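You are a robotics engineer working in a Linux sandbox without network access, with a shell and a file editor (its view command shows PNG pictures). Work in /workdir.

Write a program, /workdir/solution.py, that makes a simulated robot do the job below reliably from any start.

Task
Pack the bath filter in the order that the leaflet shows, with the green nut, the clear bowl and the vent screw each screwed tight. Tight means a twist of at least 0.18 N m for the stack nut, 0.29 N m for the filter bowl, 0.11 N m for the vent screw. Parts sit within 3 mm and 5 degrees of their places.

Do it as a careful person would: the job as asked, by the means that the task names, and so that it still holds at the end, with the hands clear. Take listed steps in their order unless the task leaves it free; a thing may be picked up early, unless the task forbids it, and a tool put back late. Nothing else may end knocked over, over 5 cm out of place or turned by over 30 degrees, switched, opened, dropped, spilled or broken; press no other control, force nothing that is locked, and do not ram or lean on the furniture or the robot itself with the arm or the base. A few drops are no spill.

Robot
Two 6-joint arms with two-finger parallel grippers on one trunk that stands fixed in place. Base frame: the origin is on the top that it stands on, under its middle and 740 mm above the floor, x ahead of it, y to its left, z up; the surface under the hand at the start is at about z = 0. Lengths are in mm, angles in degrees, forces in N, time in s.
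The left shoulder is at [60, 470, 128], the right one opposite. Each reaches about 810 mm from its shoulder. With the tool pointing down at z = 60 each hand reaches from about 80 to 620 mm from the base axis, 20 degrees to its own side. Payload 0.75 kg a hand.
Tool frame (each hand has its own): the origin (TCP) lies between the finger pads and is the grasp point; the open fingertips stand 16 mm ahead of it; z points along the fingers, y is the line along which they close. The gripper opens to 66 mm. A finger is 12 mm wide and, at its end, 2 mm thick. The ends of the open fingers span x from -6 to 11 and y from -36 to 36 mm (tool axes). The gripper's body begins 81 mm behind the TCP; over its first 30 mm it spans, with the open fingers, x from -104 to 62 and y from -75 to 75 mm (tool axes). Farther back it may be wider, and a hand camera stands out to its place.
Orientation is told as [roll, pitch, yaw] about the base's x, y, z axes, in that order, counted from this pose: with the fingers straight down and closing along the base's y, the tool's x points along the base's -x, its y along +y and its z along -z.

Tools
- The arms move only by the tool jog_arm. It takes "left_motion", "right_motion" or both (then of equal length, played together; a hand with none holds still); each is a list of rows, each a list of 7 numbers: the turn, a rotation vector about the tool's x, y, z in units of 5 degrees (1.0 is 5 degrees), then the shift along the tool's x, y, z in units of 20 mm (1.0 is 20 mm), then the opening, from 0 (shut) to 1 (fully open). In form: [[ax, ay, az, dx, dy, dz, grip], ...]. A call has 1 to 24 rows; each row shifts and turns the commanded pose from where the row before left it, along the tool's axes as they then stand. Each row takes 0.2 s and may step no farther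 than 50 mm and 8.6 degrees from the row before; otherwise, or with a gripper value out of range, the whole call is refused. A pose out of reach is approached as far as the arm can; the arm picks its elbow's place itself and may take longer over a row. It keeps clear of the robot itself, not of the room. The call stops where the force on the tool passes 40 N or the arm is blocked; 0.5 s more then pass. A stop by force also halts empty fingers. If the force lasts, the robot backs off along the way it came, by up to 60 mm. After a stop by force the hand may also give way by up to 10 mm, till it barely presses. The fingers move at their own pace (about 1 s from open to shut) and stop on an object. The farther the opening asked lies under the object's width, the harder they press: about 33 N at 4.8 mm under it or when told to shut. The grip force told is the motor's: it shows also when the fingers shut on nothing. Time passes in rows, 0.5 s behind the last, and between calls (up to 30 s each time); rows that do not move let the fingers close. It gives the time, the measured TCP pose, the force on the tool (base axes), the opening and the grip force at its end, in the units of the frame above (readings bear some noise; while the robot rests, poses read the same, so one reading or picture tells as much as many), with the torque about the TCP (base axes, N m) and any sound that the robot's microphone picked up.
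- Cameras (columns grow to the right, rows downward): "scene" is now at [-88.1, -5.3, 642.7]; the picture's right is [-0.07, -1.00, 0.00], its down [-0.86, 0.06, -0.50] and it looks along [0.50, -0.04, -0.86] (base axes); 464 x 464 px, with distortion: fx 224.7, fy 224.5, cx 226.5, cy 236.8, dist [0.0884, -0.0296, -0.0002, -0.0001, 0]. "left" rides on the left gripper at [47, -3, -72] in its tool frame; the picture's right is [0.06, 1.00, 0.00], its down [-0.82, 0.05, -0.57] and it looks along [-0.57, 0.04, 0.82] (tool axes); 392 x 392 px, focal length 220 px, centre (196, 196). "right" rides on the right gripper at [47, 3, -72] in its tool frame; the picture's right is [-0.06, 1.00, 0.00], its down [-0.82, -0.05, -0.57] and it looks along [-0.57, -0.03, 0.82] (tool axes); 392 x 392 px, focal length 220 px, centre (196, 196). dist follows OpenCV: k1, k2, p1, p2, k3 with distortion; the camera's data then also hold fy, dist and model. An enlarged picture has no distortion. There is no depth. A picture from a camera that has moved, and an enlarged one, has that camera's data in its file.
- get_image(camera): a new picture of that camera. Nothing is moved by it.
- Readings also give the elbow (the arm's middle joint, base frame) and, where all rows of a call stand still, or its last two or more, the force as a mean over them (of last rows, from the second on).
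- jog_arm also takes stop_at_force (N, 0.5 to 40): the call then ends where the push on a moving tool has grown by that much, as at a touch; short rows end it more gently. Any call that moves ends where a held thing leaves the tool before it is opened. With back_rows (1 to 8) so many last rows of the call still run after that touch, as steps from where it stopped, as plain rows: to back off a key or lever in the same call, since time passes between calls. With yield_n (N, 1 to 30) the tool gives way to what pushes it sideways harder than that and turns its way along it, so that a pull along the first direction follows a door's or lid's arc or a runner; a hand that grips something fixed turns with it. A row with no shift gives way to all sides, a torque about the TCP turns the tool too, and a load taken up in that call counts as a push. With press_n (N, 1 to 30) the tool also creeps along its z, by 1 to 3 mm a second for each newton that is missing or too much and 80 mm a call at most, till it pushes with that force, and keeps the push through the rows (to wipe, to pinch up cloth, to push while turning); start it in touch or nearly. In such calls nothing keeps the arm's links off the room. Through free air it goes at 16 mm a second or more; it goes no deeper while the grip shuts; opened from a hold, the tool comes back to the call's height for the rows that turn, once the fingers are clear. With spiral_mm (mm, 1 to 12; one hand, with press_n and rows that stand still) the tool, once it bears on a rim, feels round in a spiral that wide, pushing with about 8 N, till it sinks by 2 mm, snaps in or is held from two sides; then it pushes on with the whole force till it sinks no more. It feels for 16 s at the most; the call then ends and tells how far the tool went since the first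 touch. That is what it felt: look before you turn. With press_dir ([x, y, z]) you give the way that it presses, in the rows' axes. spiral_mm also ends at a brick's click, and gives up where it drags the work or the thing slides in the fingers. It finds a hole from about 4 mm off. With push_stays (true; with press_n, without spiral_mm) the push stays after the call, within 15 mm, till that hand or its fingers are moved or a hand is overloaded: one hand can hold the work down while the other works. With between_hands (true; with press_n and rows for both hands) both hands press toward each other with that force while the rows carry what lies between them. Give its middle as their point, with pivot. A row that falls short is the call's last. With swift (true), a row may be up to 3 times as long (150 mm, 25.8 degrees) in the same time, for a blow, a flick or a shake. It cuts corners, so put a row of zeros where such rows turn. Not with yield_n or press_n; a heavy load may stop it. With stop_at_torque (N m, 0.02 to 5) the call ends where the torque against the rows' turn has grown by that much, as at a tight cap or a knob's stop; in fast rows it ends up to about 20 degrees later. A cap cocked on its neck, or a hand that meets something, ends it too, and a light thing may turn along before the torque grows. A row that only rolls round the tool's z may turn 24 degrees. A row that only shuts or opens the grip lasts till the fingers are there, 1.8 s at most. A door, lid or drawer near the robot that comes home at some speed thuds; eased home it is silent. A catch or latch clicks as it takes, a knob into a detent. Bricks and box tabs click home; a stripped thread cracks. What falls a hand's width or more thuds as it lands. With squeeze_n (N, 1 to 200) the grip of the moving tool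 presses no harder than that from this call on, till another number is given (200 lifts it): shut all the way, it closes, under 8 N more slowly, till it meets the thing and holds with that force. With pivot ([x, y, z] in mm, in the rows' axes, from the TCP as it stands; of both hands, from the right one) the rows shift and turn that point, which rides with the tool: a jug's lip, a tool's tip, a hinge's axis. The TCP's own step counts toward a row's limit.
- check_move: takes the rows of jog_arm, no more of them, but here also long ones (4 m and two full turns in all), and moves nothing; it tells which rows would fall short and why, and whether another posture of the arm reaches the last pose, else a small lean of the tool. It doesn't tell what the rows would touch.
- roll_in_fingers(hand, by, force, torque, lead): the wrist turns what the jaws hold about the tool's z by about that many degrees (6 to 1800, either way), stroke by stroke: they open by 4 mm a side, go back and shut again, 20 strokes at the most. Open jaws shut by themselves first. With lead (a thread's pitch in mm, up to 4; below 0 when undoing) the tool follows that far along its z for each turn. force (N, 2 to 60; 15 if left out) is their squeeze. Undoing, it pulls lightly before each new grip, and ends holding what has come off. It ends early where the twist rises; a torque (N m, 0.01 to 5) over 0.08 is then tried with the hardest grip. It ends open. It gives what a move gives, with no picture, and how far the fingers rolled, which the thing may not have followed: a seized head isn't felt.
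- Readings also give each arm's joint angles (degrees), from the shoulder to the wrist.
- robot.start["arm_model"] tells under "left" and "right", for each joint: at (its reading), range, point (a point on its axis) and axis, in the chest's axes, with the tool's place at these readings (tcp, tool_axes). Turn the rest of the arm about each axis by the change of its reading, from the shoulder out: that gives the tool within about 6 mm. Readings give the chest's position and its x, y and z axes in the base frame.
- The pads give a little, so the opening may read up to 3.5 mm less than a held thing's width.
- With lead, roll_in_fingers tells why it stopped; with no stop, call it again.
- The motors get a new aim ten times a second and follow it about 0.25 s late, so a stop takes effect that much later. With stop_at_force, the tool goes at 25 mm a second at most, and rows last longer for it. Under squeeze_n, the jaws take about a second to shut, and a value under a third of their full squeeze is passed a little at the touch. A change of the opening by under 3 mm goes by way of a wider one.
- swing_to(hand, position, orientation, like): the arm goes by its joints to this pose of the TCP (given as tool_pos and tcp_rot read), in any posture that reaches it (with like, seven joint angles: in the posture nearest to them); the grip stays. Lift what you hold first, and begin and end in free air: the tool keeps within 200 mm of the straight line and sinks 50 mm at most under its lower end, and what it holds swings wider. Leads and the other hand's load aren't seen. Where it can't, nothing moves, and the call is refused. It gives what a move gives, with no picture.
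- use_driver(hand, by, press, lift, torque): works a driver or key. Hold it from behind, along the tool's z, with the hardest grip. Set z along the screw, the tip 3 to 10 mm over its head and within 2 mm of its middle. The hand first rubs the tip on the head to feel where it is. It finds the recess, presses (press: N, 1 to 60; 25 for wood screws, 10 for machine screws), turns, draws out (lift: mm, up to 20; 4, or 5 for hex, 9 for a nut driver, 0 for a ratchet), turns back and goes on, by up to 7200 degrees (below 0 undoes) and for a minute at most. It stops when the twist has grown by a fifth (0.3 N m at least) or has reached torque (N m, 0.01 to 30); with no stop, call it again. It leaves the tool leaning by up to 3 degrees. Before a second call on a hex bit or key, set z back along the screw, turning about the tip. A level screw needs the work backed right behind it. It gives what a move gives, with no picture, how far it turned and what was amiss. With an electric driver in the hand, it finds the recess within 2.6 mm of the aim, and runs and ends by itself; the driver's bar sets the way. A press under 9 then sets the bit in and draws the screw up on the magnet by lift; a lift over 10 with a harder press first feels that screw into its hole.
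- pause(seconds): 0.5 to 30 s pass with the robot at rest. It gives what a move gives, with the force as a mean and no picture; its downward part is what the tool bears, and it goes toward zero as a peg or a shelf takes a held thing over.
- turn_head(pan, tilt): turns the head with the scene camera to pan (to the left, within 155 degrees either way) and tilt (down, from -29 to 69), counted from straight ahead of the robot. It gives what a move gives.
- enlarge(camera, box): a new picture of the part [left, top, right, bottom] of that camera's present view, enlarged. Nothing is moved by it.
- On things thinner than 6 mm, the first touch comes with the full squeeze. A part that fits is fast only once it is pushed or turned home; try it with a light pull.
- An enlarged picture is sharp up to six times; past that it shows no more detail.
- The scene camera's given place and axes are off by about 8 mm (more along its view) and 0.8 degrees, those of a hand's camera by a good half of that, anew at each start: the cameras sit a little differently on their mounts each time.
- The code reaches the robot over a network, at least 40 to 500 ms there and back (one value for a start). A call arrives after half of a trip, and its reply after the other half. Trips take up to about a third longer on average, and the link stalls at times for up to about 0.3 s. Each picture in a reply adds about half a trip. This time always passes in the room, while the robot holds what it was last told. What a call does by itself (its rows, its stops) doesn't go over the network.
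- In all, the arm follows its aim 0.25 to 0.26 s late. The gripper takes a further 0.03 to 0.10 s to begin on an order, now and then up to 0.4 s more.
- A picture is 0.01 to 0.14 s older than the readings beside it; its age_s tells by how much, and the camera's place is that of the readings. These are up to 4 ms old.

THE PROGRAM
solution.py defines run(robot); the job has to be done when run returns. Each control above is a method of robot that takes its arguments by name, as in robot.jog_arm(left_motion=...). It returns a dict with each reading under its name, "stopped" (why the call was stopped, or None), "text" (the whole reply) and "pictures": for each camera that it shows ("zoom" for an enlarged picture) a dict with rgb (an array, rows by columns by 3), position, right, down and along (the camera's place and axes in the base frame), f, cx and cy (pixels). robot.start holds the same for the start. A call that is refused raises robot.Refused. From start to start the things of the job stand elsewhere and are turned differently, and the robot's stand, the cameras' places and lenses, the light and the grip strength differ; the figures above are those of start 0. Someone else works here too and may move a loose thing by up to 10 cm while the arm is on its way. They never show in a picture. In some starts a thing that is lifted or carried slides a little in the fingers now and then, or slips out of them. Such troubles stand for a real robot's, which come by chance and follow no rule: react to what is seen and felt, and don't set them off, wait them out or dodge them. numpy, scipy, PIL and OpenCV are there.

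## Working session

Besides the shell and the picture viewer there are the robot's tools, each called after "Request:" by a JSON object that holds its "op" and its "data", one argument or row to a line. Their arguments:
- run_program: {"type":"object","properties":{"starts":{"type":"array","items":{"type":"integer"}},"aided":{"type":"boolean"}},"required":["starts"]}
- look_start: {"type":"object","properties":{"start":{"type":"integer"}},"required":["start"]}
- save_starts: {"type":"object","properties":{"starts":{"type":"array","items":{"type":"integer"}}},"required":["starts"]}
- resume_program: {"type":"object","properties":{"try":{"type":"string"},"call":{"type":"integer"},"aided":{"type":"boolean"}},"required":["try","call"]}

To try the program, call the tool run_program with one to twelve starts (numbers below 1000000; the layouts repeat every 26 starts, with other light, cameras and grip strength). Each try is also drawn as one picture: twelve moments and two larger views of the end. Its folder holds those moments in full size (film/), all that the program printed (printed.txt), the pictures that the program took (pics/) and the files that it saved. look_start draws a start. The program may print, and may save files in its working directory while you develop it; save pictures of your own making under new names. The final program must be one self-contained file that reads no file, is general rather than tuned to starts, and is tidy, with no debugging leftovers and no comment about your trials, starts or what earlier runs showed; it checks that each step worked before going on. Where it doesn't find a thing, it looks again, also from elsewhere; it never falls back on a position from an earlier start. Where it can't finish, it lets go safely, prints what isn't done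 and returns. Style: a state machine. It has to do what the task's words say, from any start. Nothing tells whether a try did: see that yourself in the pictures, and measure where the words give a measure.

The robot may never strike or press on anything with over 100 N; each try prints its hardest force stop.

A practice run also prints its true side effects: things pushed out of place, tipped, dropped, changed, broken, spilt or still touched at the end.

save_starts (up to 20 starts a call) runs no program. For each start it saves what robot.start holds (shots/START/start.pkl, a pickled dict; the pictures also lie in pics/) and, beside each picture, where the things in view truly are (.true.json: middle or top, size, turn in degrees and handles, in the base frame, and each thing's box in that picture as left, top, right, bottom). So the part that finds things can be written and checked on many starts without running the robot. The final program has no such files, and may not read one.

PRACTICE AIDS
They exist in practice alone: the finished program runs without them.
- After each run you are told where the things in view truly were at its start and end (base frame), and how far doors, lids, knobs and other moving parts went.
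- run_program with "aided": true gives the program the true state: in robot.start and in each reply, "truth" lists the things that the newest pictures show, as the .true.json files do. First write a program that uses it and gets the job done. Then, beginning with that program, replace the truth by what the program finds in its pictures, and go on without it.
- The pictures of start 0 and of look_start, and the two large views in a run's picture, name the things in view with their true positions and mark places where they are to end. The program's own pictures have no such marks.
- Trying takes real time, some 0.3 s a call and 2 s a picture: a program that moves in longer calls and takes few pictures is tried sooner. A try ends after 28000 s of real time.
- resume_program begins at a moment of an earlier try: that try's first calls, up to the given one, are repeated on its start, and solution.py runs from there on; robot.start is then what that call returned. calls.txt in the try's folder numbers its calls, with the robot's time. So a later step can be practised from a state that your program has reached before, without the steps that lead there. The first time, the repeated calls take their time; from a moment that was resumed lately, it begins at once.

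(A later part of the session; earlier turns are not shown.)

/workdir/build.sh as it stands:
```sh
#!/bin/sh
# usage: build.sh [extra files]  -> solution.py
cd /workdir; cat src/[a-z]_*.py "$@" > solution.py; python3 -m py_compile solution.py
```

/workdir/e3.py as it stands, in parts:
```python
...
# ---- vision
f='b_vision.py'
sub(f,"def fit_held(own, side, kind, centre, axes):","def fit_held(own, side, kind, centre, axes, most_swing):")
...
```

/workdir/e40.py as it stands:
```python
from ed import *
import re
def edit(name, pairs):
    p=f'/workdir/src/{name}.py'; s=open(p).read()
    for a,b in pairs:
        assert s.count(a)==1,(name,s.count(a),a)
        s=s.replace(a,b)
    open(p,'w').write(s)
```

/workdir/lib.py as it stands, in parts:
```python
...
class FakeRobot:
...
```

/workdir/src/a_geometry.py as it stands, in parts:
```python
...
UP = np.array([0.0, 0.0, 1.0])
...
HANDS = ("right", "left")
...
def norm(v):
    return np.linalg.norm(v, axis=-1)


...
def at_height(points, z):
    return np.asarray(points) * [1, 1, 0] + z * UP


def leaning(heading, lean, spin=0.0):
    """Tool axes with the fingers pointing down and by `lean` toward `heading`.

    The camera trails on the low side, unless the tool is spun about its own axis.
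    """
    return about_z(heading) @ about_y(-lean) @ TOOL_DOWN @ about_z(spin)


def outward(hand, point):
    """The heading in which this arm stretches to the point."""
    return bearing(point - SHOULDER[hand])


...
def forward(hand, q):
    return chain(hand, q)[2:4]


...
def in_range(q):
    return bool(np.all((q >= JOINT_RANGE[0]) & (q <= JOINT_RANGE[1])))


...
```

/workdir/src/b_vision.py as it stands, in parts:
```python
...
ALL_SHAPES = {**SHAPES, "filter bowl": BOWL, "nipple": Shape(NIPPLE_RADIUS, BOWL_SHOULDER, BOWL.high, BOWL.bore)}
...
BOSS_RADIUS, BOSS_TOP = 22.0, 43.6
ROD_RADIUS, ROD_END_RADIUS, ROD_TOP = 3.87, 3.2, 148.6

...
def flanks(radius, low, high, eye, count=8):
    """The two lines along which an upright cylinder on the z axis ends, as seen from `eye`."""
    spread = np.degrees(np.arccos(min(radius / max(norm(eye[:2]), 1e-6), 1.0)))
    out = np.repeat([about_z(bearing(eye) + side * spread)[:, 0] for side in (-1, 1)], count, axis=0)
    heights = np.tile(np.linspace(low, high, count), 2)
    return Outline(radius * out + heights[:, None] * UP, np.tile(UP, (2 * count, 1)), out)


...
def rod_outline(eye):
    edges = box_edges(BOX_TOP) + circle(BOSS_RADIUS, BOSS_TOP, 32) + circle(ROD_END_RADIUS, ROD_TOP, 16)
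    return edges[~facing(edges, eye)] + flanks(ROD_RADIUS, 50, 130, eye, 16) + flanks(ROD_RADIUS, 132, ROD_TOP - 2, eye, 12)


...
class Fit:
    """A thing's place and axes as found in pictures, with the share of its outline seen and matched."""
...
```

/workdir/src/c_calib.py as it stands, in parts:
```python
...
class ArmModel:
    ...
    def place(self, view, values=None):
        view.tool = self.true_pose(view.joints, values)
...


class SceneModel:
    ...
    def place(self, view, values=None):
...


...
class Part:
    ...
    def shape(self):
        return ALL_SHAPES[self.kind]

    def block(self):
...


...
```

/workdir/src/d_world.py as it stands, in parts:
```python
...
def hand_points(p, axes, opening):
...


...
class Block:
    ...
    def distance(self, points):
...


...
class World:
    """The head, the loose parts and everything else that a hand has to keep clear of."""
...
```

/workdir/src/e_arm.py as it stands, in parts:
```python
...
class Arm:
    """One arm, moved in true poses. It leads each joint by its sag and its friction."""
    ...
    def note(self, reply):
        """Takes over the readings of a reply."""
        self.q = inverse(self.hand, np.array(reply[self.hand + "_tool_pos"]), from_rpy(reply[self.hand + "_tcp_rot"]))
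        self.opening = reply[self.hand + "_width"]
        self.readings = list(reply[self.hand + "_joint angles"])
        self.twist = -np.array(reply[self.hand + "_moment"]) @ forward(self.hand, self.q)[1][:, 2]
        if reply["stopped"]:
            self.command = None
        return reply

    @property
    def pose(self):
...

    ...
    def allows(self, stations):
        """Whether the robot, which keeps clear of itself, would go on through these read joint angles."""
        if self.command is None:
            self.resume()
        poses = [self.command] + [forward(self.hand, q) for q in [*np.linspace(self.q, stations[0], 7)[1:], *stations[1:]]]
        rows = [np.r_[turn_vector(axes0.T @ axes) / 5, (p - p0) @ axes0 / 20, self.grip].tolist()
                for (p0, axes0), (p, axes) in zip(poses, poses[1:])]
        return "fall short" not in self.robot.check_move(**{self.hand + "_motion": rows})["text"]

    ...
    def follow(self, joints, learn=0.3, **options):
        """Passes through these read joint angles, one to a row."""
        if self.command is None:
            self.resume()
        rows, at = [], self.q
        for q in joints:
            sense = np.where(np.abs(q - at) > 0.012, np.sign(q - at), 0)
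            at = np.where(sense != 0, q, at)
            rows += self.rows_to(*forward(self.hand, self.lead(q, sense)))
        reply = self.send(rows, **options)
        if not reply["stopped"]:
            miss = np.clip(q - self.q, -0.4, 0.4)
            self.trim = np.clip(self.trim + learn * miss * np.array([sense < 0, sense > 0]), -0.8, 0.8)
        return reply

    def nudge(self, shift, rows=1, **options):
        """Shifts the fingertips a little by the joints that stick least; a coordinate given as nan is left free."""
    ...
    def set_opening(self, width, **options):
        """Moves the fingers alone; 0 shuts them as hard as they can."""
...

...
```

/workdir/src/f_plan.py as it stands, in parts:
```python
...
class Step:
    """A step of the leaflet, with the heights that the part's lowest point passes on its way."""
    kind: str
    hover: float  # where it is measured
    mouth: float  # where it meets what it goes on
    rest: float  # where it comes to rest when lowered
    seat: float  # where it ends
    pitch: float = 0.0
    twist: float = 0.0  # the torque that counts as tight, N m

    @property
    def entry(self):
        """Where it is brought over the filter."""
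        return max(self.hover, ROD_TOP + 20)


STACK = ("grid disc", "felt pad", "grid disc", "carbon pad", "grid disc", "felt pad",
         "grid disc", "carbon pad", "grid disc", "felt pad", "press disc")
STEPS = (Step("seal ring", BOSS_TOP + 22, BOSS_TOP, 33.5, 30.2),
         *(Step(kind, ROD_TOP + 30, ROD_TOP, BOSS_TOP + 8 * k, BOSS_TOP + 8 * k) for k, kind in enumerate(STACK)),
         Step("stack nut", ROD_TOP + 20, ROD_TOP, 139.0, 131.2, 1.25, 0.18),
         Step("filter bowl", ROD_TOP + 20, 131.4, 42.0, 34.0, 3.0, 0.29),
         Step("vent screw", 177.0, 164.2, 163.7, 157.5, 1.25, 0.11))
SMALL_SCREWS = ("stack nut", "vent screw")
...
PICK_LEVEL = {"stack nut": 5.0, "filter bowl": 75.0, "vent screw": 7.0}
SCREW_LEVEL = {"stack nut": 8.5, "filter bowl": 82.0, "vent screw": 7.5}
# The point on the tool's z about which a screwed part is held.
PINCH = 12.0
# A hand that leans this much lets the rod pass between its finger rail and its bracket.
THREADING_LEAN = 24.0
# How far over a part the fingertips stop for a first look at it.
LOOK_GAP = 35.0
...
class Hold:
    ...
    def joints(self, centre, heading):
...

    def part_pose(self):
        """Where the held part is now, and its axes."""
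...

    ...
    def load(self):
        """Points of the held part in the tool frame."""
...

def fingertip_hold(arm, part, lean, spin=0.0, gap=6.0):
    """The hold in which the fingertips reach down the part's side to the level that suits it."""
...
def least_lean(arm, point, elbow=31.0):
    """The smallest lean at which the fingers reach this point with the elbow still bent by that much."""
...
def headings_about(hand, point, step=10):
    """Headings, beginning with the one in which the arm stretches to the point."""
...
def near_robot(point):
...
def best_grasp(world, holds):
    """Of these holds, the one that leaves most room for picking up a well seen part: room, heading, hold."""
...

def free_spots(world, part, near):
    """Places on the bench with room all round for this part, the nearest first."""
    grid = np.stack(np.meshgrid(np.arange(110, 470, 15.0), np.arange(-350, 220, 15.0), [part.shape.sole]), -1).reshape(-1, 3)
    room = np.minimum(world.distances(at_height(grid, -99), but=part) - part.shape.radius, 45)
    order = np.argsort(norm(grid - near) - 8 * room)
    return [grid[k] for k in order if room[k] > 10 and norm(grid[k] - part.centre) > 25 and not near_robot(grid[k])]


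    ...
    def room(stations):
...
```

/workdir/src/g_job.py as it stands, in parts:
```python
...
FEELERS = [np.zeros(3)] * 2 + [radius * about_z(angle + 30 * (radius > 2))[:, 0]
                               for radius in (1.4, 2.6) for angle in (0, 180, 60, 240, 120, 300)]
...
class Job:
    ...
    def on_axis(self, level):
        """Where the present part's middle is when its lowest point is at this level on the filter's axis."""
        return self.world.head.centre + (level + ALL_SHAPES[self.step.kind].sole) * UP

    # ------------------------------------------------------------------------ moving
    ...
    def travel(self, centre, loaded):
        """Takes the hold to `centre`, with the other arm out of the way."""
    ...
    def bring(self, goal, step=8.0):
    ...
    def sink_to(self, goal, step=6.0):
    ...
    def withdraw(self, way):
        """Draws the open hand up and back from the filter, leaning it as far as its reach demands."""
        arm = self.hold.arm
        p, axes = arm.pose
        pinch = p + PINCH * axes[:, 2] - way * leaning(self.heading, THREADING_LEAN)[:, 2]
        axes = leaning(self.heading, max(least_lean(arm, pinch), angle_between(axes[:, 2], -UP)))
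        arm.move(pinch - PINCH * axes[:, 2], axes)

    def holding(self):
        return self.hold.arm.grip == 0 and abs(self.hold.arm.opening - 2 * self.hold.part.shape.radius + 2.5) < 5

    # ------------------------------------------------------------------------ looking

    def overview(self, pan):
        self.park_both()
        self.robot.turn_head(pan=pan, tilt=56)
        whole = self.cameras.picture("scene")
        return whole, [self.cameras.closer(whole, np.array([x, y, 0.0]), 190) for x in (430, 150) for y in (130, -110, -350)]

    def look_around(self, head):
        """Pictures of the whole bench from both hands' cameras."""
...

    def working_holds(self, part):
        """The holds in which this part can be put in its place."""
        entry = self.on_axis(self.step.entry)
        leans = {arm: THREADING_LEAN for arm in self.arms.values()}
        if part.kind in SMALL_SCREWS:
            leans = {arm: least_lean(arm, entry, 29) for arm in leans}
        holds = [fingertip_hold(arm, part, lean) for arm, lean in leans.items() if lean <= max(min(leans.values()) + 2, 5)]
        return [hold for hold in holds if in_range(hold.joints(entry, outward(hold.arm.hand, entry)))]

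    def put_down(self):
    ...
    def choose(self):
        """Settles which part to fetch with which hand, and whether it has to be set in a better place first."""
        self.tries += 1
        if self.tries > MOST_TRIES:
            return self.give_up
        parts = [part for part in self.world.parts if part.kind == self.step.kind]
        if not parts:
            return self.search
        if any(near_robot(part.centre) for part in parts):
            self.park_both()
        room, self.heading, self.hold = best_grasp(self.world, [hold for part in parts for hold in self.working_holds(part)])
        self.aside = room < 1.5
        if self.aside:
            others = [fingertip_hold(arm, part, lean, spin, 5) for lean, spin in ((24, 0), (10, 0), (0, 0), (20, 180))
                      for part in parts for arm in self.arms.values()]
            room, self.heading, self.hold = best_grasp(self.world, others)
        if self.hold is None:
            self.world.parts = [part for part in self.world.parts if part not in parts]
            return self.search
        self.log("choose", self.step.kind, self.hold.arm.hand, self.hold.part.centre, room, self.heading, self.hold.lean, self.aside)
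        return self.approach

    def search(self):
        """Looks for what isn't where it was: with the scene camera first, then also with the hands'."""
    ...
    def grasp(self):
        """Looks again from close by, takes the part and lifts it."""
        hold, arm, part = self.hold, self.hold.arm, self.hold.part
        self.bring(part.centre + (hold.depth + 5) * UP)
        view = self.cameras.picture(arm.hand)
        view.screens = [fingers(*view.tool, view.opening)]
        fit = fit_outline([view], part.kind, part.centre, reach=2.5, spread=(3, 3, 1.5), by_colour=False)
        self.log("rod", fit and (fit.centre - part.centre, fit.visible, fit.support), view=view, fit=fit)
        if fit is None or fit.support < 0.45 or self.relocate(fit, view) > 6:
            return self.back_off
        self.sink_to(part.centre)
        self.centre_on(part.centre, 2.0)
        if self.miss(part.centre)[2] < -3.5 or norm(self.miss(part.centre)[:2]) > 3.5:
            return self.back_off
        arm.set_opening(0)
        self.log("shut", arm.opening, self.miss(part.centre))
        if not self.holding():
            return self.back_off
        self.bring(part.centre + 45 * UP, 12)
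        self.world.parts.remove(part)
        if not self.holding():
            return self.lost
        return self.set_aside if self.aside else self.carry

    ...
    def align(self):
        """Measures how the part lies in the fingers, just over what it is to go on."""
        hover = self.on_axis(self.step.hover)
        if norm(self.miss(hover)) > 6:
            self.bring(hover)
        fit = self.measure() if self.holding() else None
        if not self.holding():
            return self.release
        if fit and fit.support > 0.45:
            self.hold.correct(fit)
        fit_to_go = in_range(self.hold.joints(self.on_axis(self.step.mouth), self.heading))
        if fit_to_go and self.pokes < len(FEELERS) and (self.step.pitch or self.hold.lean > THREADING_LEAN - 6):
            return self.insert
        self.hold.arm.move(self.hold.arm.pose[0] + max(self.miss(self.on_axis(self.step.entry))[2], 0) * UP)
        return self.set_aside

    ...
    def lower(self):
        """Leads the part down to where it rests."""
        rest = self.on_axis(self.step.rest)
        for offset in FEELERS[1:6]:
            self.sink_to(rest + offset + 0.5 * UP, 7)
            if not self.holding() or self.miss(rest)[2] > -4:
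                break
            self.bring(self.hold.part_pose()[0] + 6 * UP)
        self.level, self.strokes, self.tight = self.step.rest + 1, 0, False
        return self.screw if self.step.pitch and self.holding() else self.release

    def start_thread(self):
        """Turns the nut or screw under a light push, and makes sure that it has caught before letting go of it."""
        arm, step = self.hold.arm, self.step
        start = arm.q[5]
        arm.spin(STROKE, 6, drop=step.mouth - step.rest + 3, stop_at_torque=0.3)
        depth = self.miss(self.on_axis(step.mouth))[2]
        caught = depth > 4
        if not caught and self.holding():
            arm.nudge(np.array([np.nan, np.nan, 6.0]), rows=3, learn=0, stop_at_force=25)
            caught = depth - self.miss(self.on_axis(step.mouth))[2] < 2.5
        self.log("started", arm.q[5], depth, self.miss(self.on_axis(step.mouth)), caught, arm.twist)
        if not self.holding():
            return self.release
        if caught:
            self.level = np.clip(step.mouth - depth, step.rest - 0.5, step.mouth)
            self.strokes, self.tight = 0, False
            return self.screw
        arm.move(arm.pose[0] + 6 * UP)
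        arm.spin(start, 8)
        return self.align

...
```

```bash
cd /workdir && python3 dig.py 037; grep -h "ODD" runs/037_start1/log.txt | head -3; for s in 0 2 14 22; do echo == $s; grep -n "started" runs/037_start$s/log.txt | tail -2; n=$(grep "started" runs/037_start$s/log.txt | tail -1 | awk '{print $1}'); awk -v n=$n '$1>=n-3 && $1<=n+1' runs/037_start$s/replies.txt | cut -c1-330; done
```

```text
037_start0 align0@69 align0@81 align0@89 align2@161 STOP[lower2@172:F] set_aside12@438 held13@574=['-0.68', '-0.54', '6.41', '1.37', '0.58', '0.48'] STOP[start_thread14@661:F]
    tw {12: '0.45', 13: '0.58', 14: '0.21 0.20 0.22 0.21 0.28'} placed {0: (-0.38, 0.6), 7: (-2.65, 0.92), 12: (-0.34, 0.64), 13: (-0.16, 0.46), 14: (-0.35, 0.58)}
037_start1 align2@141 align6@271 align6@284 align6@297 align6@310 align6@323 align6@333 align6@343 align6@353 align6@366 align6@376 align6@389 align6@402 align6@415 align6@428 set_aside6@434 align6@457 align6@470 align6@483 align6@496 align6@509 align6@522 align6@535 align6@547 align6@557 align6@567 align6@577 align6@590 align6@603 align6@613 align6@626 set_aside6@632 align6@659 align6@673 align6@686 align6@696 align6@707 align6@720 align6@733 align6@743 align6@753 align6@766 align6@776 align6@789 align6@802 align6@815 align6@828 set_aside6@834 align6@855 align6@868 align6@881 align6@894 align6@907 align6@920 align6@933 align6@946 align6@959 align6@972 align6@985 align6@998 align6@1011 align6@1024 align6@1037 set_aside6@1043 align6@1070 align6@1084 align6@1097 align6@1110 align6@1123 align6@1136 align6@1149 align6@1162 align6@1175 align6@1188 align6@1201 align6@1214 align6@1227 align6@1240 align6@1253 set_aside6@1259 align6@1293 held6@1298=['9.4', '1.08', '0.16', '6.53', '0.75', '0.64'] set_aside6@1299 align6@1331 align6@1345 align6@1358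 align6@1371 align6@1384 align6@1397 align6@1410 align6@1423 align6@1436 align6@1449 align6@1462 align6@1472 align6@1485 align6@1498 align6@1511 set_aside6@1517 give_up6@1532
    tw {} placed {0: (-0.65, 0.6)}
037_start2 align2@144 STOP[lower4@224:F] align6@294 held6@299=['0.27', '-0.4', '-0.58', '5.41', '0.70', '0.54'] align6@307 align6@316 set_aside12@475 set_aside14@692 STOP[start_thread14@722:F]
    tw {12: '0.47', 13: '0.69', 14: '0.28'} placed {0: (-0.49, 0.62), 7: (-3.5, 0.92), 9: (-2.26, 0.85), 12: (2.05, 0.66), 13: (-0.17, 0.48), 14: (-0.08, 0.61)}
037_start3 STOP[lower0@69:F] align2@133 align2@144 align2@153 STOP[lower5@244:F] STOP[lower6@283:F] search10@387 STOP[start_thread14@663:F] STOP[start_thread14@665:F]
    tw {12: '0.74', 13: '0.81', 14: '0.38'} placed {0: (-0.89, 0.52), 12: (0.86, 0.5), 13: (0.35, 0.45), 14: (-0.05, 0.5)}
037_start8 align0@69 align0@80 align0@90 align0@99 align0@108 align0@117 align0@130 align0@144 align0@157 align0@170 align0@180 align0@193 align0@201 align0@214 set_aside0@220 align0@236 align0@245 align0@253 align0@261 align0@269 align0@277 align2@354 align4@429 STOP[lower4@440:F] search6@491 align7@556 STOP[screw12@724:opped in row 2 (left hand): the held thing left th] inspect12@822 STOP[screw13@895:F] STOP[start_thread14@933:F]
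    tw {12: '0.58', 13: '0.09 0.11 0.53', 14: '0.20 0.24 0.30'} placed {0: (-0.9, 0.58), 7: (-3.65, 0.9), 9: (-2.11, 0.81), 11: (-3.17, 0.94), 12: (-0.44, 0.68), 13: (0.1, 0.5), 14: (-0.39, 0.52)}
037_start11 align0@68 align0@78 align0@86 align4@215 align5@251 align7@317 STOP[start_thread14@649:F]
    tw {12: '0.56', 13: '0.67', 14: '0.36'} placed {0: (-0.49, 0.59), 3: (-2.26, 0.77), 7: (-2.33, 0.92), 11: (-2.54, 0.92), 12: (0.13, 0.58), 13: (-0.08, 0.42), 14: (-0.25, 0.59)}
037_start14 align0@69 align3@160 STOP[lower4@200:F] held13@531=['1.81', '0.06', '7.16', '0.22', '0.55', '0.49'] STOP[start_thread14@622:F]
    tw {12: '0.47', 13: '0.68', 14: '0.41'} placed {0: (0.15, 0.5), 12: (0.2, 0.62), 13: (1.04, 0.42), 14: (-0.18, 0.61)}
037_start22 align0@72 align0@81 align0@91 align0@99 align0@112 align0@123 align0@131 align0@140 align0@148 align0@158 align0@168 align0@177 align0@185 align0@195 set_aside0@201 align0@217 align0@231 align5@416 align5@426 held5@431=['-0.21', '0.31', '0.06', '6.17', '0.68', '0.78'] align5@437 STOP[lower6@473:F] STOP[grasp11@620:F] back_off11@620 STOP[start_thread14@866:F]
    tw {12: '0.53', 13: '0.07 0.65', 14: '0.42'} placed {0: (-0.4, 0.55), 3: (-2.33, 0.92), 6: (0.28, 0.52), 7: (-3.4, 0.92), 11: (-2.71, 0.92), 12: (-0.79, 0.69), 13: (-0.16, 0.45), 14: (0.01, 0.61)}
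== 0
437: 464  628.4 started 149.78 10.83 [ 0.62  0.26 10.83] True 0.05
552: 661 1090.3 started 149.73 2.50 [1.27 0.19 2.4 ] True 0.02
658 jog_arm {'right_motion': 5} right_tool_pos=[367.9, -56.0, 188.0] right_tcp_rot=[0.6, 2.9, 55.3] right_force=[10.9, 15.0, 13.8] right_moment=[-0.4, 0.23, 0.03] right_width=22.2 right_grip_force=33.0 right_joint angles=[53.2, 38.2, 0.0, 40.1, 0.5, 104.6, -2.0]
659 jog_arm {'right_motion': 24, 'stop_at_torque': 0.3} right_tool_pos=[368.0, -55.2, 187.4] right_tcp_rot=[-1.9, -1.4, -84.7] right_force=[13.8, 19.0, 7.4] right_moment=[-0.3, 0.15, 0.03] right_width=22.2 right_grip_force=32.9 right_joint angles=[53.2, 37.5, 0.0, 41.4, 0.6, 103.3, 138.0]
660 jog_arm {'right_motion': 2, 'stop_at_torque': 0.3} right_tool_pos=[368.1, -55.2, 187.4] right_tcp_rot=[-1.6, -1.7, -96.3] right_force=[-0.8, -2.0, -7.8] right_moment=[0.4, -0.08, 0.06] right_width=22.2 right_grip_force=32.9 right_joint angles=[53.2, 37.5, 0.0, 41.4, 0.5, 103.2, 149.6]
661 jog_arm {'right_motion': 3, 'stop_at_force': 25} right_tool_pos=[368.1, -55.2, 187.5] right_tcp_rot=[-1.6, -1.7, -96.4] right_force=[-5.7, -8.1, -5.5] right_moment=[0.35, -0.16, 0.01] right_width=22.2 right_grip_force=32.7 right_joint angles=[53.2, 37.5, 0.0, 41.4, 0.5, 103.3, 149.7]
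662 swing_to {'hand': 'right', 'position': [368.20376701353433, -55.50174579146684, 201.54064347979536], 'orientation': [-0.6657283610565039, -0.07059762881585326, -96.49505269533326], 'like': [53.2, 37.5, 0.0, 41.4, 0.5, 103.3, 149.7]} right_tool_pos=[368.1, -55.2, 187.4] right_tcp_rot=[-1.6, -1.7, -96.4] right_force=[-5.9, -6.
== 2
444: 504  769.0 started 149.50 9.58 [1.18 0.35 9.58] True 0.05
577: 722 1280.9 started 149.93 2.19 [1.12 0.78 2.16] True -0.01
719 jog_arm {'right_motion': 5} right_tool_pos=[364.4, -46.8, 185.3] right_tcp_rot=[0.7, -2.7, 54.5] right_force=[3.8, 6.1, 5.4] right_moment=[0.01, -0.16, 0.01] right_width=22.6 right_grip_force=30.3 right_joint angles=[54.0, 33.3, 0.0, 49.4, 0.7, 94.7, -0.5]
720 jog_arm {'right_motion': 24, 'stop_at_torque': 0.3} right_tool_pos=[363.8, -47.9, 184.5] right_tcp_rot=[1.6, 2.5, -84.0] right_force=[7.7, 11.5, 3.8] right_moment=[-0.23, -0.15, 0.04] right_width=22.6 right_grip_force=30.3 right_joint angles=[54.1, 32.7, 0.0, 50.5, 0.5, 93.9, 138.1]
721 jog_arm {'right_motion': 2, 'stop_at_torque': 0.3} right_tool_pos=[363.8, -48.0, 184.6] right_tcp_rot=[1.0, 2.7, -95.7] right_force=[-10.3, -13.8, -8.4] right_moment=[0.15, -0.48, 0.04] right_width=22.4 right_grip_force=29.5 right_joint angles=[54.1, 32.7, 0.0, 50.5, 0.5, 94.0, 149.8]
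722 jog_arm {'right_motion': 3, 'stop_at_force': 25} right_tool_pos=[363.9, -47.8, 184.6] right_tcp_rot=[0.7, 2.2, -95.8] right_force=[4.8, 6.1, 5.0] right_moment=[-0.2, 0.11, -0.01] right_width=22.4 right_grip_force=30.3 right_joint angles=[54.1, 33.3, 0.0, 49.3, 0.5, 95.0, 149.9]
723 swing_to {'hand': 'right', 'position': [364.2486330706236, -48.03176891336456, 198.99479575364452], 'orientation': [1.488701687374722, 3.558821951934128, -95.81327751292332], 'like': [54.1, 33.3, 0.0, 49.3, 0.5, 95.0, 149.9]} right_tool_pos=[363.8, -47.9, 184.6] right_tcp_rot=[0.7, 2.2, -95.8] right_force=[-2.5, -4.0, -5.7] 
== 14
399: 425  603.0 started 149.47 9.16 [-0.54 -0.03  9.16] True 0.05
511: 622 1072.0 started 149.52 0.63 [-0.12  0.52  0.66] True -0.01
619 jog_arm {'right_motion': 5} right_tool_pos=[321.3, -5.8, 184.9] right_tcp_rot=[-4.5, 0.3, 59.9] right_force=[8.0, 14.4, 13.8] right_moment=[-0.28, 0.21, -0.05] right_width=22.6 right_grip_force=28.3 right_joint angles=[62.3, 41.3, 0.0, 35.3, -4.6, 104.0, 1.2]
620 jog_arm {'right_motion': 24, 'stop_at_torque': 0.3} right_tool_pos=[321.2, -7.4, 184.8] right_tcp_rot=[3.5, -3.1, -82.3] right_force=[11.3, 21.6, 8.4] right_moment=[-0.45, 0.24, 0.01] right_width=22.6 right_grip_force=28.1 right_joint angles=[62.3, 40.5, 0.0, 36.6, -4.7, 103.3, 143.4]
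621 jog_arm {'right_motion': 1, 'stop_at_torque': 0.3} right_tool_pos=[321.2, -7.4, 184.8] right_tcp_rot=[3.8, -2.5, -88.3] right_force=[5.5, 9.9, -0.4] right_moment=[-0.1, 0.14, 0.03] right_width=22.6 right_grip_force=28.6 right_joint angles=[62.3, 40.2, 0.0, 37.2, -4.7, 102.8, 149.5]
622 jog_arm {'right_motion': 3, 'stop_at_force': 25} right_tool_pos=[321.1, -7.7, 184.6] right_tcp_rot=[3.9, -1.8, -88.3] right_force=[8.3, 17.8, 7.6] right_moment=[-0.28, 0.4, -0.04] right_width=22.8 right_grip_force=28.3 right_joint angles=[62.2, 39.1, 0.0, 39.2, -4.4, 101.2, 149.5]
623 swing_to {'hand': 'right', 'position': [321.12448280901634, -8.276917130715207, 198.132038251893], 'orientation': [4.7360245656028495, -0.3430744094458918, -88.23713394732098], 'like': [62.2, 39.1, 0.0, 39.2, -4.4, 101.2, 149.5]} right_tool_pos=[321.1, -7.6, 184.7] right_tcp_rot=[3.9, -1.8, -88.3] right_force=[2.1, 4.0, 1.1]
== 22
623: 674  833.3 started 149.49 10.23 [-0.09 -0.56 10.23] True 0.06
739: 866 1283.8 started 150.05 2.30 [-0.65  0.22  2.3 ] True 0.02
863 jog_arm {'right_motion': 5} right_tool_pos=[364.9, -50.9, 190.7] right_tcp_rot=[3.1, -1.1, 57.1] right_force=[11.0, 12.8, 13.8] right_moment=[-0.47, 0.18, 0.03] right_width=22.3 right_grip_force=28.0 right_joint angles=[52.7, 34.5, 0.0, 46.1, 3.2, 98.5, -3.9]
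864 jog_arm {'right_motion': 24, 'stop_at_torque': 0.3} right_tool_pos=[364.4, -52.2, 190.5] right_tcp_rot=[-1.7, 2.9, -84.9] right_force=[9.5, 11.9, 3.3] right_moment=[-0.24, 0.05, 0.09] right_width=22.3 right_grip_force=28.0 right_joint angles=[52.7, 34.0, 0.0, 47.2, 3.3, 97.9, 138.0]
865 jog_arm {'right_motion': 2, 'stop_at_torque': 0.3} right_tool_pos=[364.2, -52.2, 190.4] right_tcp_rot=[-2.2, 2.4, -96.8] right_force=[4.9, 6.9, 2.4] right_moment=[-0.09, -0.13, 0.07] right_width=22.3 right_grip_force=28.2 right_joint angles=[52.7, 33.9, 0.0, 47.3, 3.2, 97.8, 149.9]
866 jog_arm {'right_motion': 3, 'stop_at_force': 25} right_tool_pos=[364.1, -52.1, 190.4] right_tcp_rot=[-2.1, 2.6, -96.9] right_force=[11.2, 14.1, 11.3] right_moment=[-0.3, 0.41, 0.05] right_width=22.3 right_grip_force=28.0 right_joint angles=[52.7, 33.7, 0.0, 47.7, 3.2, 97.4, 150.0]
867 swing_to {'hand': 'right', 'position': [363.76844167750664, -51.86010700777, 204.5736855332602], 'orientation': [-1.242659716124918, 4.2377794524588515, -96.79054936955541], 'like': [52.7, 33.7, 0.0, 47.7, 3.2, 97.4, 150.0]} right_tool_pos=[364.1, -52.2, 190.4] right_tcp_rot=[-2.1, 2.6, -96.9] right_force=[-5.0, -6.7, -8.1] 
```

```bash
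cd /workdir && cat src/c_calib.py | sed -n 1,190p; ls runs/037_start8 | grep -v -E "^(v[0-9]|s[0-9])"
```

```text
# ---------------------------------------------------------------------------- calibration


class ArmModel:
    """How an arm's true pose differs from the read one, and where its camera truly sits."""

    # Joint offsets, give of the three pitch joints per N m, shift and turn of the camera, shift of the foot.
    SPREAD = np.r_[0.8, 0.5, 0.6, 3.0, 3.0, 3.0, 0.04, 0.1, 0.25, 6.0, 6.0, 6.0, 0.3, 0.3, 0.3, 9.0, 2.5, 2.5]

    def __init__(self, hand):
        self.hand = hand
        side = 1 if hand == "right" else -1
        along, right = unit(np.array([-0.5741, -0.0343 * side, 0.8181])), np.array([-0.0597 * side, 0.9982, 0])
        down = unit(np.cross(along, right))
        self.mount = np.array([47.5, 2.87 * side, -71.5]), np.stack([np.cross(down, along), down, along], 1)
        self.values = np.zeros(len(self.SPREAD))

    def joint_error(self, q, values=None):
        values = self.values if values is None else values
        error = values[:6].copy()
        error[[1, 2, 4]] += values[6:9] * gravity_load(self.hand, q)[[1, 2, 4]]
        return error

    def true_pose(self, q, values=None):
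        values = self.values if values is None else values
        p, axes = forward(self.hand, q + self.joint_error(q, values))
        return p + values[15:], axes

    def joints_for(self, p, axes):
        """The read joint angles at which the tool truly has this pose."""
        q = inverse(self.hand, p - self.values[15:], axes)
        return q - self.joint_error(q - self.values[:6])

    def camera(self, p, axes, values=None):
        values = self.values if values is None else values
        return p + axes @ (self.mount[0] + values[9:12]), axes @ turn(values[12:15]) @ self.mount[1]

    def place(self, view, values=None):
        view.tool = self.true_pose(view.joints, values)
        view.eye, view.axes = self.camera(*view.tool, values)


class SceneModel:
    """How the scene camera's true place differs from the told one."""

    SPREAD = np.r_[8.0, 8.0, 10.0, 0.8, 0.8, 0.8]

    def __init__(self):
        self.values = np.zeros(6)

    def place(self, view, values=None):
        values = self.values if values is None else values
        view.eye, view.axes = view.told[0] + view.told[1] @ values[:3], view.told[1] @ turn(values[3:])


@dataclass(eq=False)
class Sighting:
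    """A part's middle in the frame of the camera that saw it."""
    view: View
    kind: str
    local: np.ndarray
    quality: float

    def spot(self):
        return on_level(self.view.eye, self.view.eye + self.view.axes @ self.local, SHAPES[self.kind].middle)


@dataclass(eq=False)
class Part:
    kind: str
    centre: np.ndarray
    sightings: list = field(default_factory=list)
    seen: int = 3
    failures: list = field(default_factory=list)

    @property
    def shape(self):
        return ALL_SHAPES[self.kind]

    def block(self):
        return Block(at_height(self.centre, 0), self.centre[2] + self.shape.half, self.shape.radius)


def sight(view, **where):
    return [Sighting(view, fit.kind, view.local(fit.centre), fit.visible * fit.support)
            for fit in find_parts(view, **where)]


def adjust(models, parts):
    """Fits the cameras' errors and the parts' places to all sightings together."""
    parts = [part for part in parts if len({s.view for s in part.sightings}) > 1]
    pairs = [(i, s) for i, part in enumerate(parts) for s in part.sightings]
    views = list({s.view: None for _, s in pairs})
    which_part = np.array([i for i, _ in pairs])
    which_view = np.array([views.index(s.view) for _, s in pairs])
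    seen = np.array([s.local for _, s in pairs])
    ray = unit(seen)
    across = unit(np.cross(ray, [0, 1, 0]))
    sigma = np.array([(0.12 + 0.3 / s.view.focal[0] * s.local[2]) / s.quality ** 2
                      * (3 if s.kind == "seal ring" else 1) for _, s in pairs])
    whiten = np.stack([across, np.cross(ray, across), ray * (sigma / (0.08 * norm(seen)))[:, None]], 1)
    whiten /= sigma[:, None, None]
    ends = np.cumsum([0] + [len(m.values) for m in models.values()])
    spans = {name: slice(a, b) for name, a, b in zip(models, ends, ends[1:])}
    spread = np.concatenate([m.SPREAD for m in models.values()])
    heights = np.array([[SHAPES[part.kind].middle] for part in parts])
    placed = {}

    def residual(x):
        for name, model in models.items():
            if not np.array_equal(placed.get(name), x[spans[name]]):
                placed[name] = x[spans[name]].copy()
                for view in views:
                    if view.camera == name:
                        model.place(view, placed[name])
        centres = np.hstack([x[ends[-1]:].reshape(-1, 2), heights])[which_part]
        eyes, axes = np.array([v.eye for v in views])[which_view], np.array([v.axes for v in views])[which_view]
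        error = np.einsum("nij,nj->ni", whiten, np.einsum("ni,nij->nj", centres - eyes, axes) - seen)
        size = np.maximum(norm(error), 1e-6)
        tempered = error * (np.sqrt(4 * np.log1p(size ** 2 / 4)) / size)[:, None]
        return np.r_[tempered.ravel(), x[:ends[-1]] / spread]

    start = np.concatenate([m.values for m in models.values()] + [part.centre[:2] for part in parts])
    result = least_squares(residual, start, method="trf", max_nfev=25, diff_step=None)
    for name, model in models.items():
        model.values = result.x[spans[name]]
    for part, xy, z in zip(parts, result.x[ends[-1]:].reshape(-1, 2), heights):
        part.centre = np.r_[xy, z]
    return norm(residual(result.x)[:3 * len(pairs)].reshape(-1, 3))


def common_shift(sightings, parts):
    """The shift that lays most of one picture's sightings on known parts."""
    gaps = np.array([(part.centre - s.spot())[:2] for s in sightings for part in parts if part.kind == s.kind]
                    or np.zeros((0, 2)))
    gaps = gaps[norm(gaps) < 70]
    if not len(gaps):
        return np.zeros(3)
    close = norm(gaps[:, None] - gaps[None]) < 14
    return np.r_[gaps[close[np.argmax(close.sum(1) - norm(gaps) / 100)]].mean(0), 0]


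def gather(sightings, parts, gate, shift=0.0, add=True):
    """Adds each sighting to the nearest part of its kind, or makes a new part of it."""
    for s in sightings:
        spot = s.spot() + shift
        near = min((p for p in parts if p.kind == s.kind), key=lambda p: norm(p.centre - spot), default=None)
        if near and norm(near.centre - spot) < gate:
            near.sightings.append(s)
        elif add:
            parts.append(Part(s.kind, spot, [s]))


def calibrate(models, views):
    """Calibrates all cameras from pictures of the loose parts; gives these and the typical misfit."""
    parts = []
    for view in views:
        models[view.camera].place(view)
        if view.camera == "scene":
            gather(sight(view), parts, 15)
    for view in views:
        if view.camera != "scene":
            sightings = sight(view)
            gather(sightings, parts, 22, common_shift(sightings, parts), add=False)
    adjust(models, parts)
    sightings = []
    for view in views:
        models[view.camera].place(view)
        sightings += sight(view)
    sightings.sort(key=lambda s: -s.quality)
    for gate in (15, 8):
        parts = []
        gather(sightings, parts, gate)
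        misfit = adjust(models, parts)
        for view in views:
            models[view.camera].place(view)
    return best_parts(parts), np.median(misfit)


def best_parts(parts):
    """Of each kind, as many of the best seen as the job has."""
    ranked = sorted(parts, key=lambda part: -sum(s.quality ** 4 for s in part.sightings))
    return [part for kind, shape in SHAPES.items() for part in [p for p in ranked if p.kind == kind][:shape.count]]
calls.txt
film
film.png
log.txt
pics
printed.txt
replies.txt
solution.py
```

```bash
cd /workdir && cp -r src src_v4 && cat > e41.py <<'EOF'
from e40 import edit
edit('e_arm', [
('''        self.twist = -np.array(reply[self.hand + "_moment"]) @ forward(self.hand, self.q)[1][:, 2]
        if reply["stopped"]:
''','''        self.force = np.array(reply[self.hand + "_contact_force"])
        self.twist = -np.array(reply[self.hand + "_moment"]) @ forward(self.hand, self.q)[1][:, 2]
        if reply["stopped"] or "out of reach" in reply["text"]:
'''),
('''            if reply["stopped"]:
                break
        return reply
''','''            if self.command is None:
                break
        return reply
'''),
('''        if not reply["stopped"]:
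            miss =''','''        if self.command is not None:
            miss ='''),
])
edit('b_vision', [
('ROD_RADIUS, ROD_END_RADIUS, ROD_TOP = 3.87, 3.2, 148.6','ROD_RADIUS, ROD_END_RADIUS, ROD_COLLAR, ROD_TOP = 3.87, 3.2, 131.0, 148.6'),
('flanks(ROD_RADIUS, 50, 130, eye, 16) + flanks(ROD_RADIUS, 132, ROD_TOP - 2, eye, 12)','flanks(ROD_RADIUS, 50, ROD_COLLAR - 1, eye, 16) \\\n        + flanks(ROD_RADIUS, ROD_COLLAR + 1, ROD_TOP - 2, eye, 12)'),
])
edit('f_plan', [
('''    twist: float = 0.0  # the torque that counts as tight, N m

''','''    twist: float = 0.0  # the torque that counts as tight, N m
    lean: float = 24.0  # at which the rod passes between the hand's finger rail and its bracket

    def middle(self, level):
        """How high its middle is with its lowest point at this level."""
        return (level + ALL_SHAPES[self.kind].sole) * UP

'''),
('Step("seal ring", BOSS_TOP + 22, BOSS_TOP, 33.5, 30.2)','Step("seal ring", BOSS_TOP + 22, BOSS_TOP, 33.5, 30.2, lean=29.0)'),
('"stack nut": 8.5, "filter bowl": 82.0','"stack nut": 6.5, "filter bowl": 82.0'),
('''# A hand that leans this much lets the rod pass between its finger rail and its bracket.
THREADING_LEAN = 24.0
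''',''),
('''def free_spots(''','''def working_heading(world, hold, step):
    """The heading in which a hold can put its part in place, with the hand clear of the loose parts; or None."""
    entry, rest = (world.head.centre + step.middle(level) for level in (step.entry, step.rest))
    blocks = [part.block() for part in world.parts if part is not hold.part]
    for heading, _ in headings_about(hold.arm.hand, entry)[:1 if step.pitch else 7]:
        p, axes = hold.pose(rest, heading)
        points = np.vstack([hand_points(p - back * axes[:, 2], axes, hold.opening) for back in (0, 30, 60)])
        if in_range(hold.joints(entry, heading)) and all(block.distance(points).min() > 8 for block in blocks):
            return heading
    return None


def working_holds(world, arms, part):
    """The holds in which this part can be put in its place."""
    step = next(step for step in STEPS[world.done:] if step.kind == part.kind)
    entry = world.head.centre + step.middle(step.entry)
    leans = {arm: least_lean(arm, entry, 29) if part.kind in SMALL_SCREWS else step.lean for arm in arms}
    holds = [fingertip_hold(arm, part, lean) for arm, lean in leans.items() if lean <= max(min(leans.values()) + 2, 5)]
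    return [hold for hold in holds if working_heading(world, hold, step) is not None]


def free_spots('''),
('''    order = np.argsort(norm(grid - near) - 8 * room)
    return [grid[k] for k in order if room[k] > 10 and norm(grid[k] - part.centre) > 25 and not near_robot(grid[k])]
''','''    free = (room > 10) & (norm(grid - part.centre) > 25) & (norm(grid - world.head.centre) > 3.2 * part.shape.half)
    return [grid[k] for k in np.argsort(norm(grid - near) - 8 * room) if free[k] and not near_robot(grid[k])]
'''),
])
edit('f_plan', [('''def working_holds(world, arms, part):
    """The holds in which this part can be put in its place."""
    step = next(step for step in STEPS[world.done:] if step.kind == part.kind)
''','''def working_holds(world, arms, part, step):
    """The holds in which this part can be put in its place."""
''')])
edit('g_job', [
('''        return self.world.head.centre + (level + ALL_SHAPES[self.step.kind].sole) * UP
''','''        return self.world.head.centre + self.step.middle(level)
'''),
('leaning(self.heading, THREADING_LEAN)','leaning(self.heading, self.step.lean)'),
('''    def working_holds(self, part):
        """The holds in which this part can be put in its place."""
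        entry = self.on_axis(self.step.entry)
        leans = {arm: THREADING_LEAN for arm in self.arms.values()}
        if part.kind in SMALL_SCREWS:
            leans = {arm: least_lean(arm, entry, 29) for arm in leans}
        holds = [fingertip_hold(arm, part, lean) for arm, lean in leans.items() if lean <= max(min(leans.values()) + 2, 5)]
        return [hold for hold in holds if in_range(hold.joints(entry, outward(hold.arm.hand, entry)))]
''','''    def working_holds(self, part):
        step = next(step for step in STEPS[self.done:] if step.kind == part.kind)
        return working_holds(self.world, self.arms.values(), part, step)
'''),
('''        room, self.heading, self.hold = best_grasp(self.world, [hold for part in parts for hold in self.working_holds(part)])
        self.aside = room < 1.5
        if self.aside:
''','''        holds = [hold for part in parts for hold in self.working_holds(part)]
        room, self.heading, self.hold = best_grasp(self.world, holds)
        self.aside = room < 1.5
        if not holds:
            parts = [part for part in self.world.parts if part.kind == "filter bowl"]
        if self.aside:
'''),
('''        arm.set_opening(0)
        self.log("shut", arm.opening, self.miss(part.centre))
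''','''        self.log("force", arm.force)
        if arm.force[2] > 12:
            arm.nudge(np.array([np.nan, np.nan, 1.5]), learn=0)
        arm.set_opening(0)
        self.log("shut", arm.opening, self.miss(part.centre))
'''),
('''        entry = self.on_axis(self.step.entry)
        self.heading = outward(self.hold.arm.hand, entry)
        self.pokes = 0
        arrived = self.travel(entry, loaded=True)
''','''        self.heading = working_heading(self.world, self.hold, self.step)
        self.pokes = 0
        arrived = self.heading is not None and self.travel(self.on_axis(self.step.entry), loaded=True)
'''),
('(self.step.pitch or self.hold.lean > THREADING_LEAN - 6)','(self.step.pitch or self.hold.lean > self.step.lean - 6)'),
('''        rest = self.on_axis(self.step.rest)
        for offset in FEELERS[1:6]:
            self.sink_to(rest + offset + 0.5 * UP, 7)
            if not self.holding() or self.miss(rest)[2] > -4:
                break
            self.bring(self.hold.part_pose()[0] + 6 * UP)
        self.level, self.strokes, self.tight = self.step.rest + 1, 0, False
        return self.screw if self.step.pitch and self.holding() else self.release
''','''        step, past_collar = self.step, ROD_COLLAR - 7
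        for level in [past_collar] * (step.rest + 3 < past_collar < step.mouth) + [step.rest]:
            goal = self.on_axis(level + 0.5)
            for offset in FEELERS[1:8]:
                self.sink_to(goal + offset, 7)
                if not self.holding() or self.miss(goal)[2] > -3.5:
                    break
                self.bring(self.hold.part_pose()[0] + 4 * UP)
        self.level, self.strokes, self.tight = step.rest + 1, 0, False
        return self.screw if step.pitch and self.holding() else self.release
'''),
('''        caught = depth > 4
        if not caught and self.holding():
            arm.nudge(np.array([np.nan, np.nan, 6.0]), rows=3, learn=0, stop_at_force=25)
            caught = depth - self.miss(self.on_axis(step.mouth))[2] < 2.5
''','''        caught = depth > 4 or (self.holding() and self.anchored())
'''),
('''    # ------------------------------------------------------------------------ looking
''','''    def anchored(self):
        """Whether the held part stays where it is under a light pull."""
        arm = self.hold.arm
        height = arm.pose[0][2]
        for pull in (2.5, 4.0):
            arm.nudge(np.array([np.nan, np.nan, pull]), rows=2, learn=0)
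            self.log("  pull", arm.pose[0][2] - height, arm.force)
            if arm.pose[0][2] - height > 2.2:
                return False
            if norm(arm.force) > 25:
                break
        return True

    # ------------------------------------------------------------------------ looking
'''),
])
EOF
python3 e41.py && ./build.sh devrun.py && python3 chk.py; grep -n "out of reach" -r runs/*/log.txt | head -3; grep -h " shut " runs/037*/log.txt | wc -l; cat lib.py | head -60
```

```text
undefined set()
unused ['persistent_id', 'persistent_load']
unknown attrs {'__dict__'}
unused attrs set()
runs/038_start1/log.txt:2: 250 ODD jog_arm ["right hand out of reach, approached as far as the arm can: row 3 (row 3: the arm would meet the robot's body; short by 5.0 mm and 0.0 degrees)"]
runs/038_start1/log.txt:3: 250  364.1 "clock: 364.1\nleft_tool_pos: [283.0, 469.5, 322.7]\nleft_tcp_rot: [0.1, -1.3, -0.9]\nleft_contact_force: [2.3, 0.2, -1.8]\nleft_moment: [-0.04, -0.05, -0.05]\nleft_width: 66.0\nleft_grip_force: 0.1\nleft_joint angles: [0.3, -23.6, 0.0, 95.0, -0.1, 107.4, -0.7]\nleft_elbow: [-5.8, 470.1, 427.0]\nright_tool_pos: [215.0, -401.1, 27.3]\nright_tcp_rot: [-1.4, -24.7, -63.9]\nright_contact_force: [-0.1, 3.3, 5.7]\nright_moment: [-0.21, 0.17, -0.19]\nright_width: 53.6\nright_grip_force: 0.1\nright_joint angles: [49.9, -12.8, 0.0, 151.3, -26.6, 56.2, 131.8]\nright_elbow: [55.1, -476.0, 434.0]\nright hand out of reach, approached as far as the arm can: row 3 (row 3: the arm would meet the robot's body; short by 5.0 mm and 0.0 degrees)\nright joints allow a turn about the tool's z of: [0.0, 0.0]\nchest position: [-0.1, -0.0, 128.1]\nchest axes: [[1.0, 0.0, 0.0], [0.0, 1.0, 0.0], [0.0, 0.0, 1.0]]\nhead pan, tilt: [-15.1, 56.0]"
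runs/038_start1/log.txt:4: 250  364.1 (stopped, text, clock, left_tool_pos, left_tcp_rot, left_contact_force, left_moment, left_width, left_grip_force, left_joint angles, left_elbow, right_tool_pos, right_tcp_rot, right_contact_force, right_moment, right_width, right_grip_force, right_joint angles, right_elbow, right hand out of reach, approached as far as the arm can, right joints allow a turn about the tool's z of, chest position, chest axes, head pan, tilt, pictures)
124
import sys,time,pickle,glob,os
os.environ['OMP_NUM_THREADS']='1';os.environ['OPENBLAS_NUM_THREADS']='1'
exec(compile(''.join(open(f).read() for f in sorted(glob.glob('/workdir/src/[a-z]_*.py'))),'/workdir/solution.py','exec'))
from PIL import Image
np.set_printoptions(suppress=True,linewidth=180,precision=2)
STARTS=[0,1,2,3,4,5,7,8,9,10,11,12]
class FakeRobot:
    def __init__(s,start): s.start=start
def getlog(s):
    L=pickle.load(open(sorted(glob.glob(f'/workdir/runs/01[3-5]_start{s}/log.pkl'))[0],'rb'))
    arms={h:Arm(FakeRobot(L['start']),h) for h in HANDS}
    models={'scene':SceneModel(),**{h:a.model for h,a in arms.items()}};last={}
    def mk(c,P,own=True):
        v=View(P,c,arms.get(c));models[c].place(v)
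        if own:
            col=v.bench_colour();v.balance(col if col is not None else last[c].bench);last[c]=v
        else: v.balance(last[c].bench_colour_in(v))
        return v
    S=mk('scene',L['scene'])
    views=[mk(c,P,c!='scene') for c,P in L['views']];near=[(mk(c,P),mk(c,Z,False)) for c,P,Z in L['near']]
    return L,models,S,views,near
def draw(v,lines,K=3,c=None,half=None,gain=1.2):
    im=cv2.resize(np.clip(v.rgb*gain,0,255).astype(np.uint8),None,fx=K,fy=K,interpolation=cv2.INTER_CUBIC)
    for L in lines:
        for u in np.clip(v.project(np.array(L,float)),-99,999)*K-.5: cv2.circle(im,tuple(np.int32(u*16)),12,(255,0,0),-1,cv2.LINE_AA,4)
    if c is not None:
        half=np.array(half)*np.ones(2,int);u=np.clip(v.project(np.array(c,float))*K,half,v.size*K-half).astype(int);im=im[u[1]-half[1]:u[1]+half[1],u[0]-half[0]:u[0]+half[0]]
    return im
def tile(ims,cols,path='/workdir/v/a.png'):
    h=max(i.shape[0] for i in ims);w=max(i.shape[1] for i in ims);out=np.zeros((h*-(-len(ims)//cols),w*cols,3),np.uint8)
    for k,i in enumerate(ims): out[k//cols*h:k//cols*h+i.shape[0],k%cols*w:k%cols*w+i.shape[1]]=i
    Image.fromarray(out).save(path)
def getcal(s):
    L,models,S,views,near=getlog(s)
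    for k,v in pickle.load(open(f'/workdir/v/cal{s}.pkl','rb')).items(): models[k].values=v
    for v in [S]+views+[x for n in near for x in n]: models[v.camera].place(v)
    return L,models,S,views,near
def getview(run,k):
    d,fits=pickle.load(open(f'/workdir/runs/{run}/v{k:03d}.pkl','rb'))
    v=View.__new__(View);v.__dict__.update(d);v.rgb=v.rgb.astype(np.float32);v.balance(v.bench)
    return v,[f and Fit(**f) for f in fits]
class _U(pickle.Unpickler):
    def persistent_load(s,k):
        if k=='robot': return None
        return globals()[k[6:]]
U=_U
def getstate(run,name,n=None):
    fs=sorted(glob.glob(f'/workdir/runs/{run}/s*_{name}.pkl'))
    return [_U(open(f,'rb')).load() for f in fs]
def logged(run,tag):
    import re
    return [(int(l.split()[0]),int(re.search(r'\[v(\d+)\]',l).group(1))) for l in open(f'/workdir/runs/{run}/log.txt') if len(l.split())>2 and l.split()[2]==tag and '[v' in l]
def scatter(x,y,flag,title='',size=380):
    im=np.full((size,size,3),255,np.uint8);x=np.array(x,float);y=np.array(y,float)
    u=30+(x-x.min())/np.ptp(x)*(size-45);v=size-25-(y-y.min())/np.ptp(y)*(size-50)
    for a,b,f in zip(u,v,flag): cv2.circle(im,(int(a),int(b)),2,(220,0,0) if f else (0,160,0),-1)
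    for t in np.linspace(0,1,5):
        cv2.putText(im,'%.3g'%(x.min()+t*np.ptp(x)),(int(15+t*(size-50)),size-5),0,.35,(0,0,0));cv2.putText(im,'%.3g'%(y.min()+t*np.ptp(y)),(0,int(size-25-t*(size-50))),0,.35,(0,0,0))
    cv2.putText(im,title,(60,14),0,.45,(0,0,200));return im
def measures(run):
```

```bash
cd /workdir && ls shots | tr '\n' ' '; python3 - <<'EOF'
import json,glob,re
f=glob.glob('/workdir/shots/8/pics/*scene.true.json')[0]
d=json.load(open(f)); print(str(d)[:900])
# grasp forces
import numpy as np
F=[]
for d in sorted(glob.glob('/workdir/runs/037*')):
    R={int(l.split()[0]):l for l in open(d+'/replies.txt')}
    for l in open(d+'/log.txt'):
        w=l.split()
        if len(w)>2 and w[2]=='shut':
            n=int(w[0]); g=lambda l:[float(x) for x in re.search(r'_force=\[(.*?)\]',l).group(1).split(',')]
            try: F.append((g(R[n-1])[2],np.linalg.norm(g(R[n]))))
            except Exception as e: pass
F=np.array(F); print(np.round(np.percentile(F[:,0],[5,25,50,75,90,95,100]),1)); print([(a,round(b)) for a,b in F if a>10])
EOF
```

```text
0 1 10 11 12 13 14 15 16 17 18 19 2 20 21 22 23 24 25 3 4 5 6 7 8 9 {'time_s': 0.0, 'things': [{'name': 'seal ring', 'centre': [475.0, 150.0, 14.0], 'size': [58.0, 58.0, 4.0], 'yaw': -90.0, 'tilt': 0, 'foot_top_z': [12.0, 16.0], 'box': [156, 222, 170, 234]}, {'name': 'grid disc', 'centre': [160.0, 76.0, 4.0], 'size': [42.0, 42.0, 8.0], 'yaw': 139.0, 'tilt': 0, 'foot_top_z': [0.0, 8.0], 'box': [178, 295, 192, 309]}, {'name': 'felt pad', 'centre': [456.0, -210.0, 4.0], 'size': [42.0, 42.0, 8.0], 'yaw': 57.0, 'tilt': 0, 'foot_top_z': [0.0, 8.0], 'box': [246, 218, 256, 226]}, {'name': 'grid disc', 'centre': [275.0, 75.0, 4.0], 'size': [42.0, 42.0, 8.0], 'yaw': -5.0, 'tilt': 0, 'foot_top_z': [0.0, 8.0], 'box': [178,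 264, 191, 276]}, {'name': 'carbon pad', 'centre': [190.0, -277.0, 4.0], 'size': [42.0, 42.0, 8.0], 'yaw': 83.0, 'tilt': 0, 'foot_top_z': [0.0, 8.0], 'box': [281, 271, 294, 283]}, {'name': 'grid disc', 'centre': [479.0, 20.0, 4.0], 'size': [42.0, 4
[-2.3  0.8  4.4  5.6  7.9  8.9 16.3]
[(np.float64(10.3), 6), (np.float64(13.0), 9), (np.float64(16.3), 2), (np.float64(10.1), 6)]
```

```bash
cd /workdir && cat > t16.py <<'EOF'
from lib import *
import json
for s in range(26):
    d=json.load(open(glob.glob(f'/workdir/shots/{s}/pics/*scene.true.json')[0]))
    st=pickle.load(open(f'/workdir/shots/{s}/start.pkl','rb'))
    T={t['name']:t for t in d['things']}
    if s==0: print(list(T))
    hn=[k for k in T if 'head' in k][0]
    head=Fit('head',at_height(T[hn]['centre'],0),np.eye(3),1,1)
    w=World(head,[])
    if 'filter bowl' not in T: print(s,'no bowl');continue
    b=np.array(T['filter bowl']['centre']); w.parts=[Part('filter bowl',b)]
    arms=[Arm(FakeRobot(st),h) for h in HANDS]
    out=[]
    for k in (0,1,3,5,8):
        step=STEPS[k]
        for a in arms:
            h=fingertip_hold(a,Part(step.kind,np.array([0,0,14.])),step.lean)
            hd=working_heading(w,h,step)
            out.append('--' if hd is None else '%d'%(hd-outward(a.hand,head.centre)))
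        out.append('|')
    print(s,head.centre[:2],(b-head.centre)[:2].round(),' '.join(out))
EOF
python3 t16.py
```

```text
['seal ring', 'grid disc', 'felt pad', 'carbon pad', 'press disc', 'stack nut', 'filter bowl', 'vent screw', 'trial strip']Traceback (most recent call last):
  File "/workdir/t16.py", line 8, in <module>
    hn=[k for k in T if 'head' in k][0]
       ~~~~~~~~~~~~~~~~~~~~~~~~~~~~~^^^
IndexError: list index out of range
```

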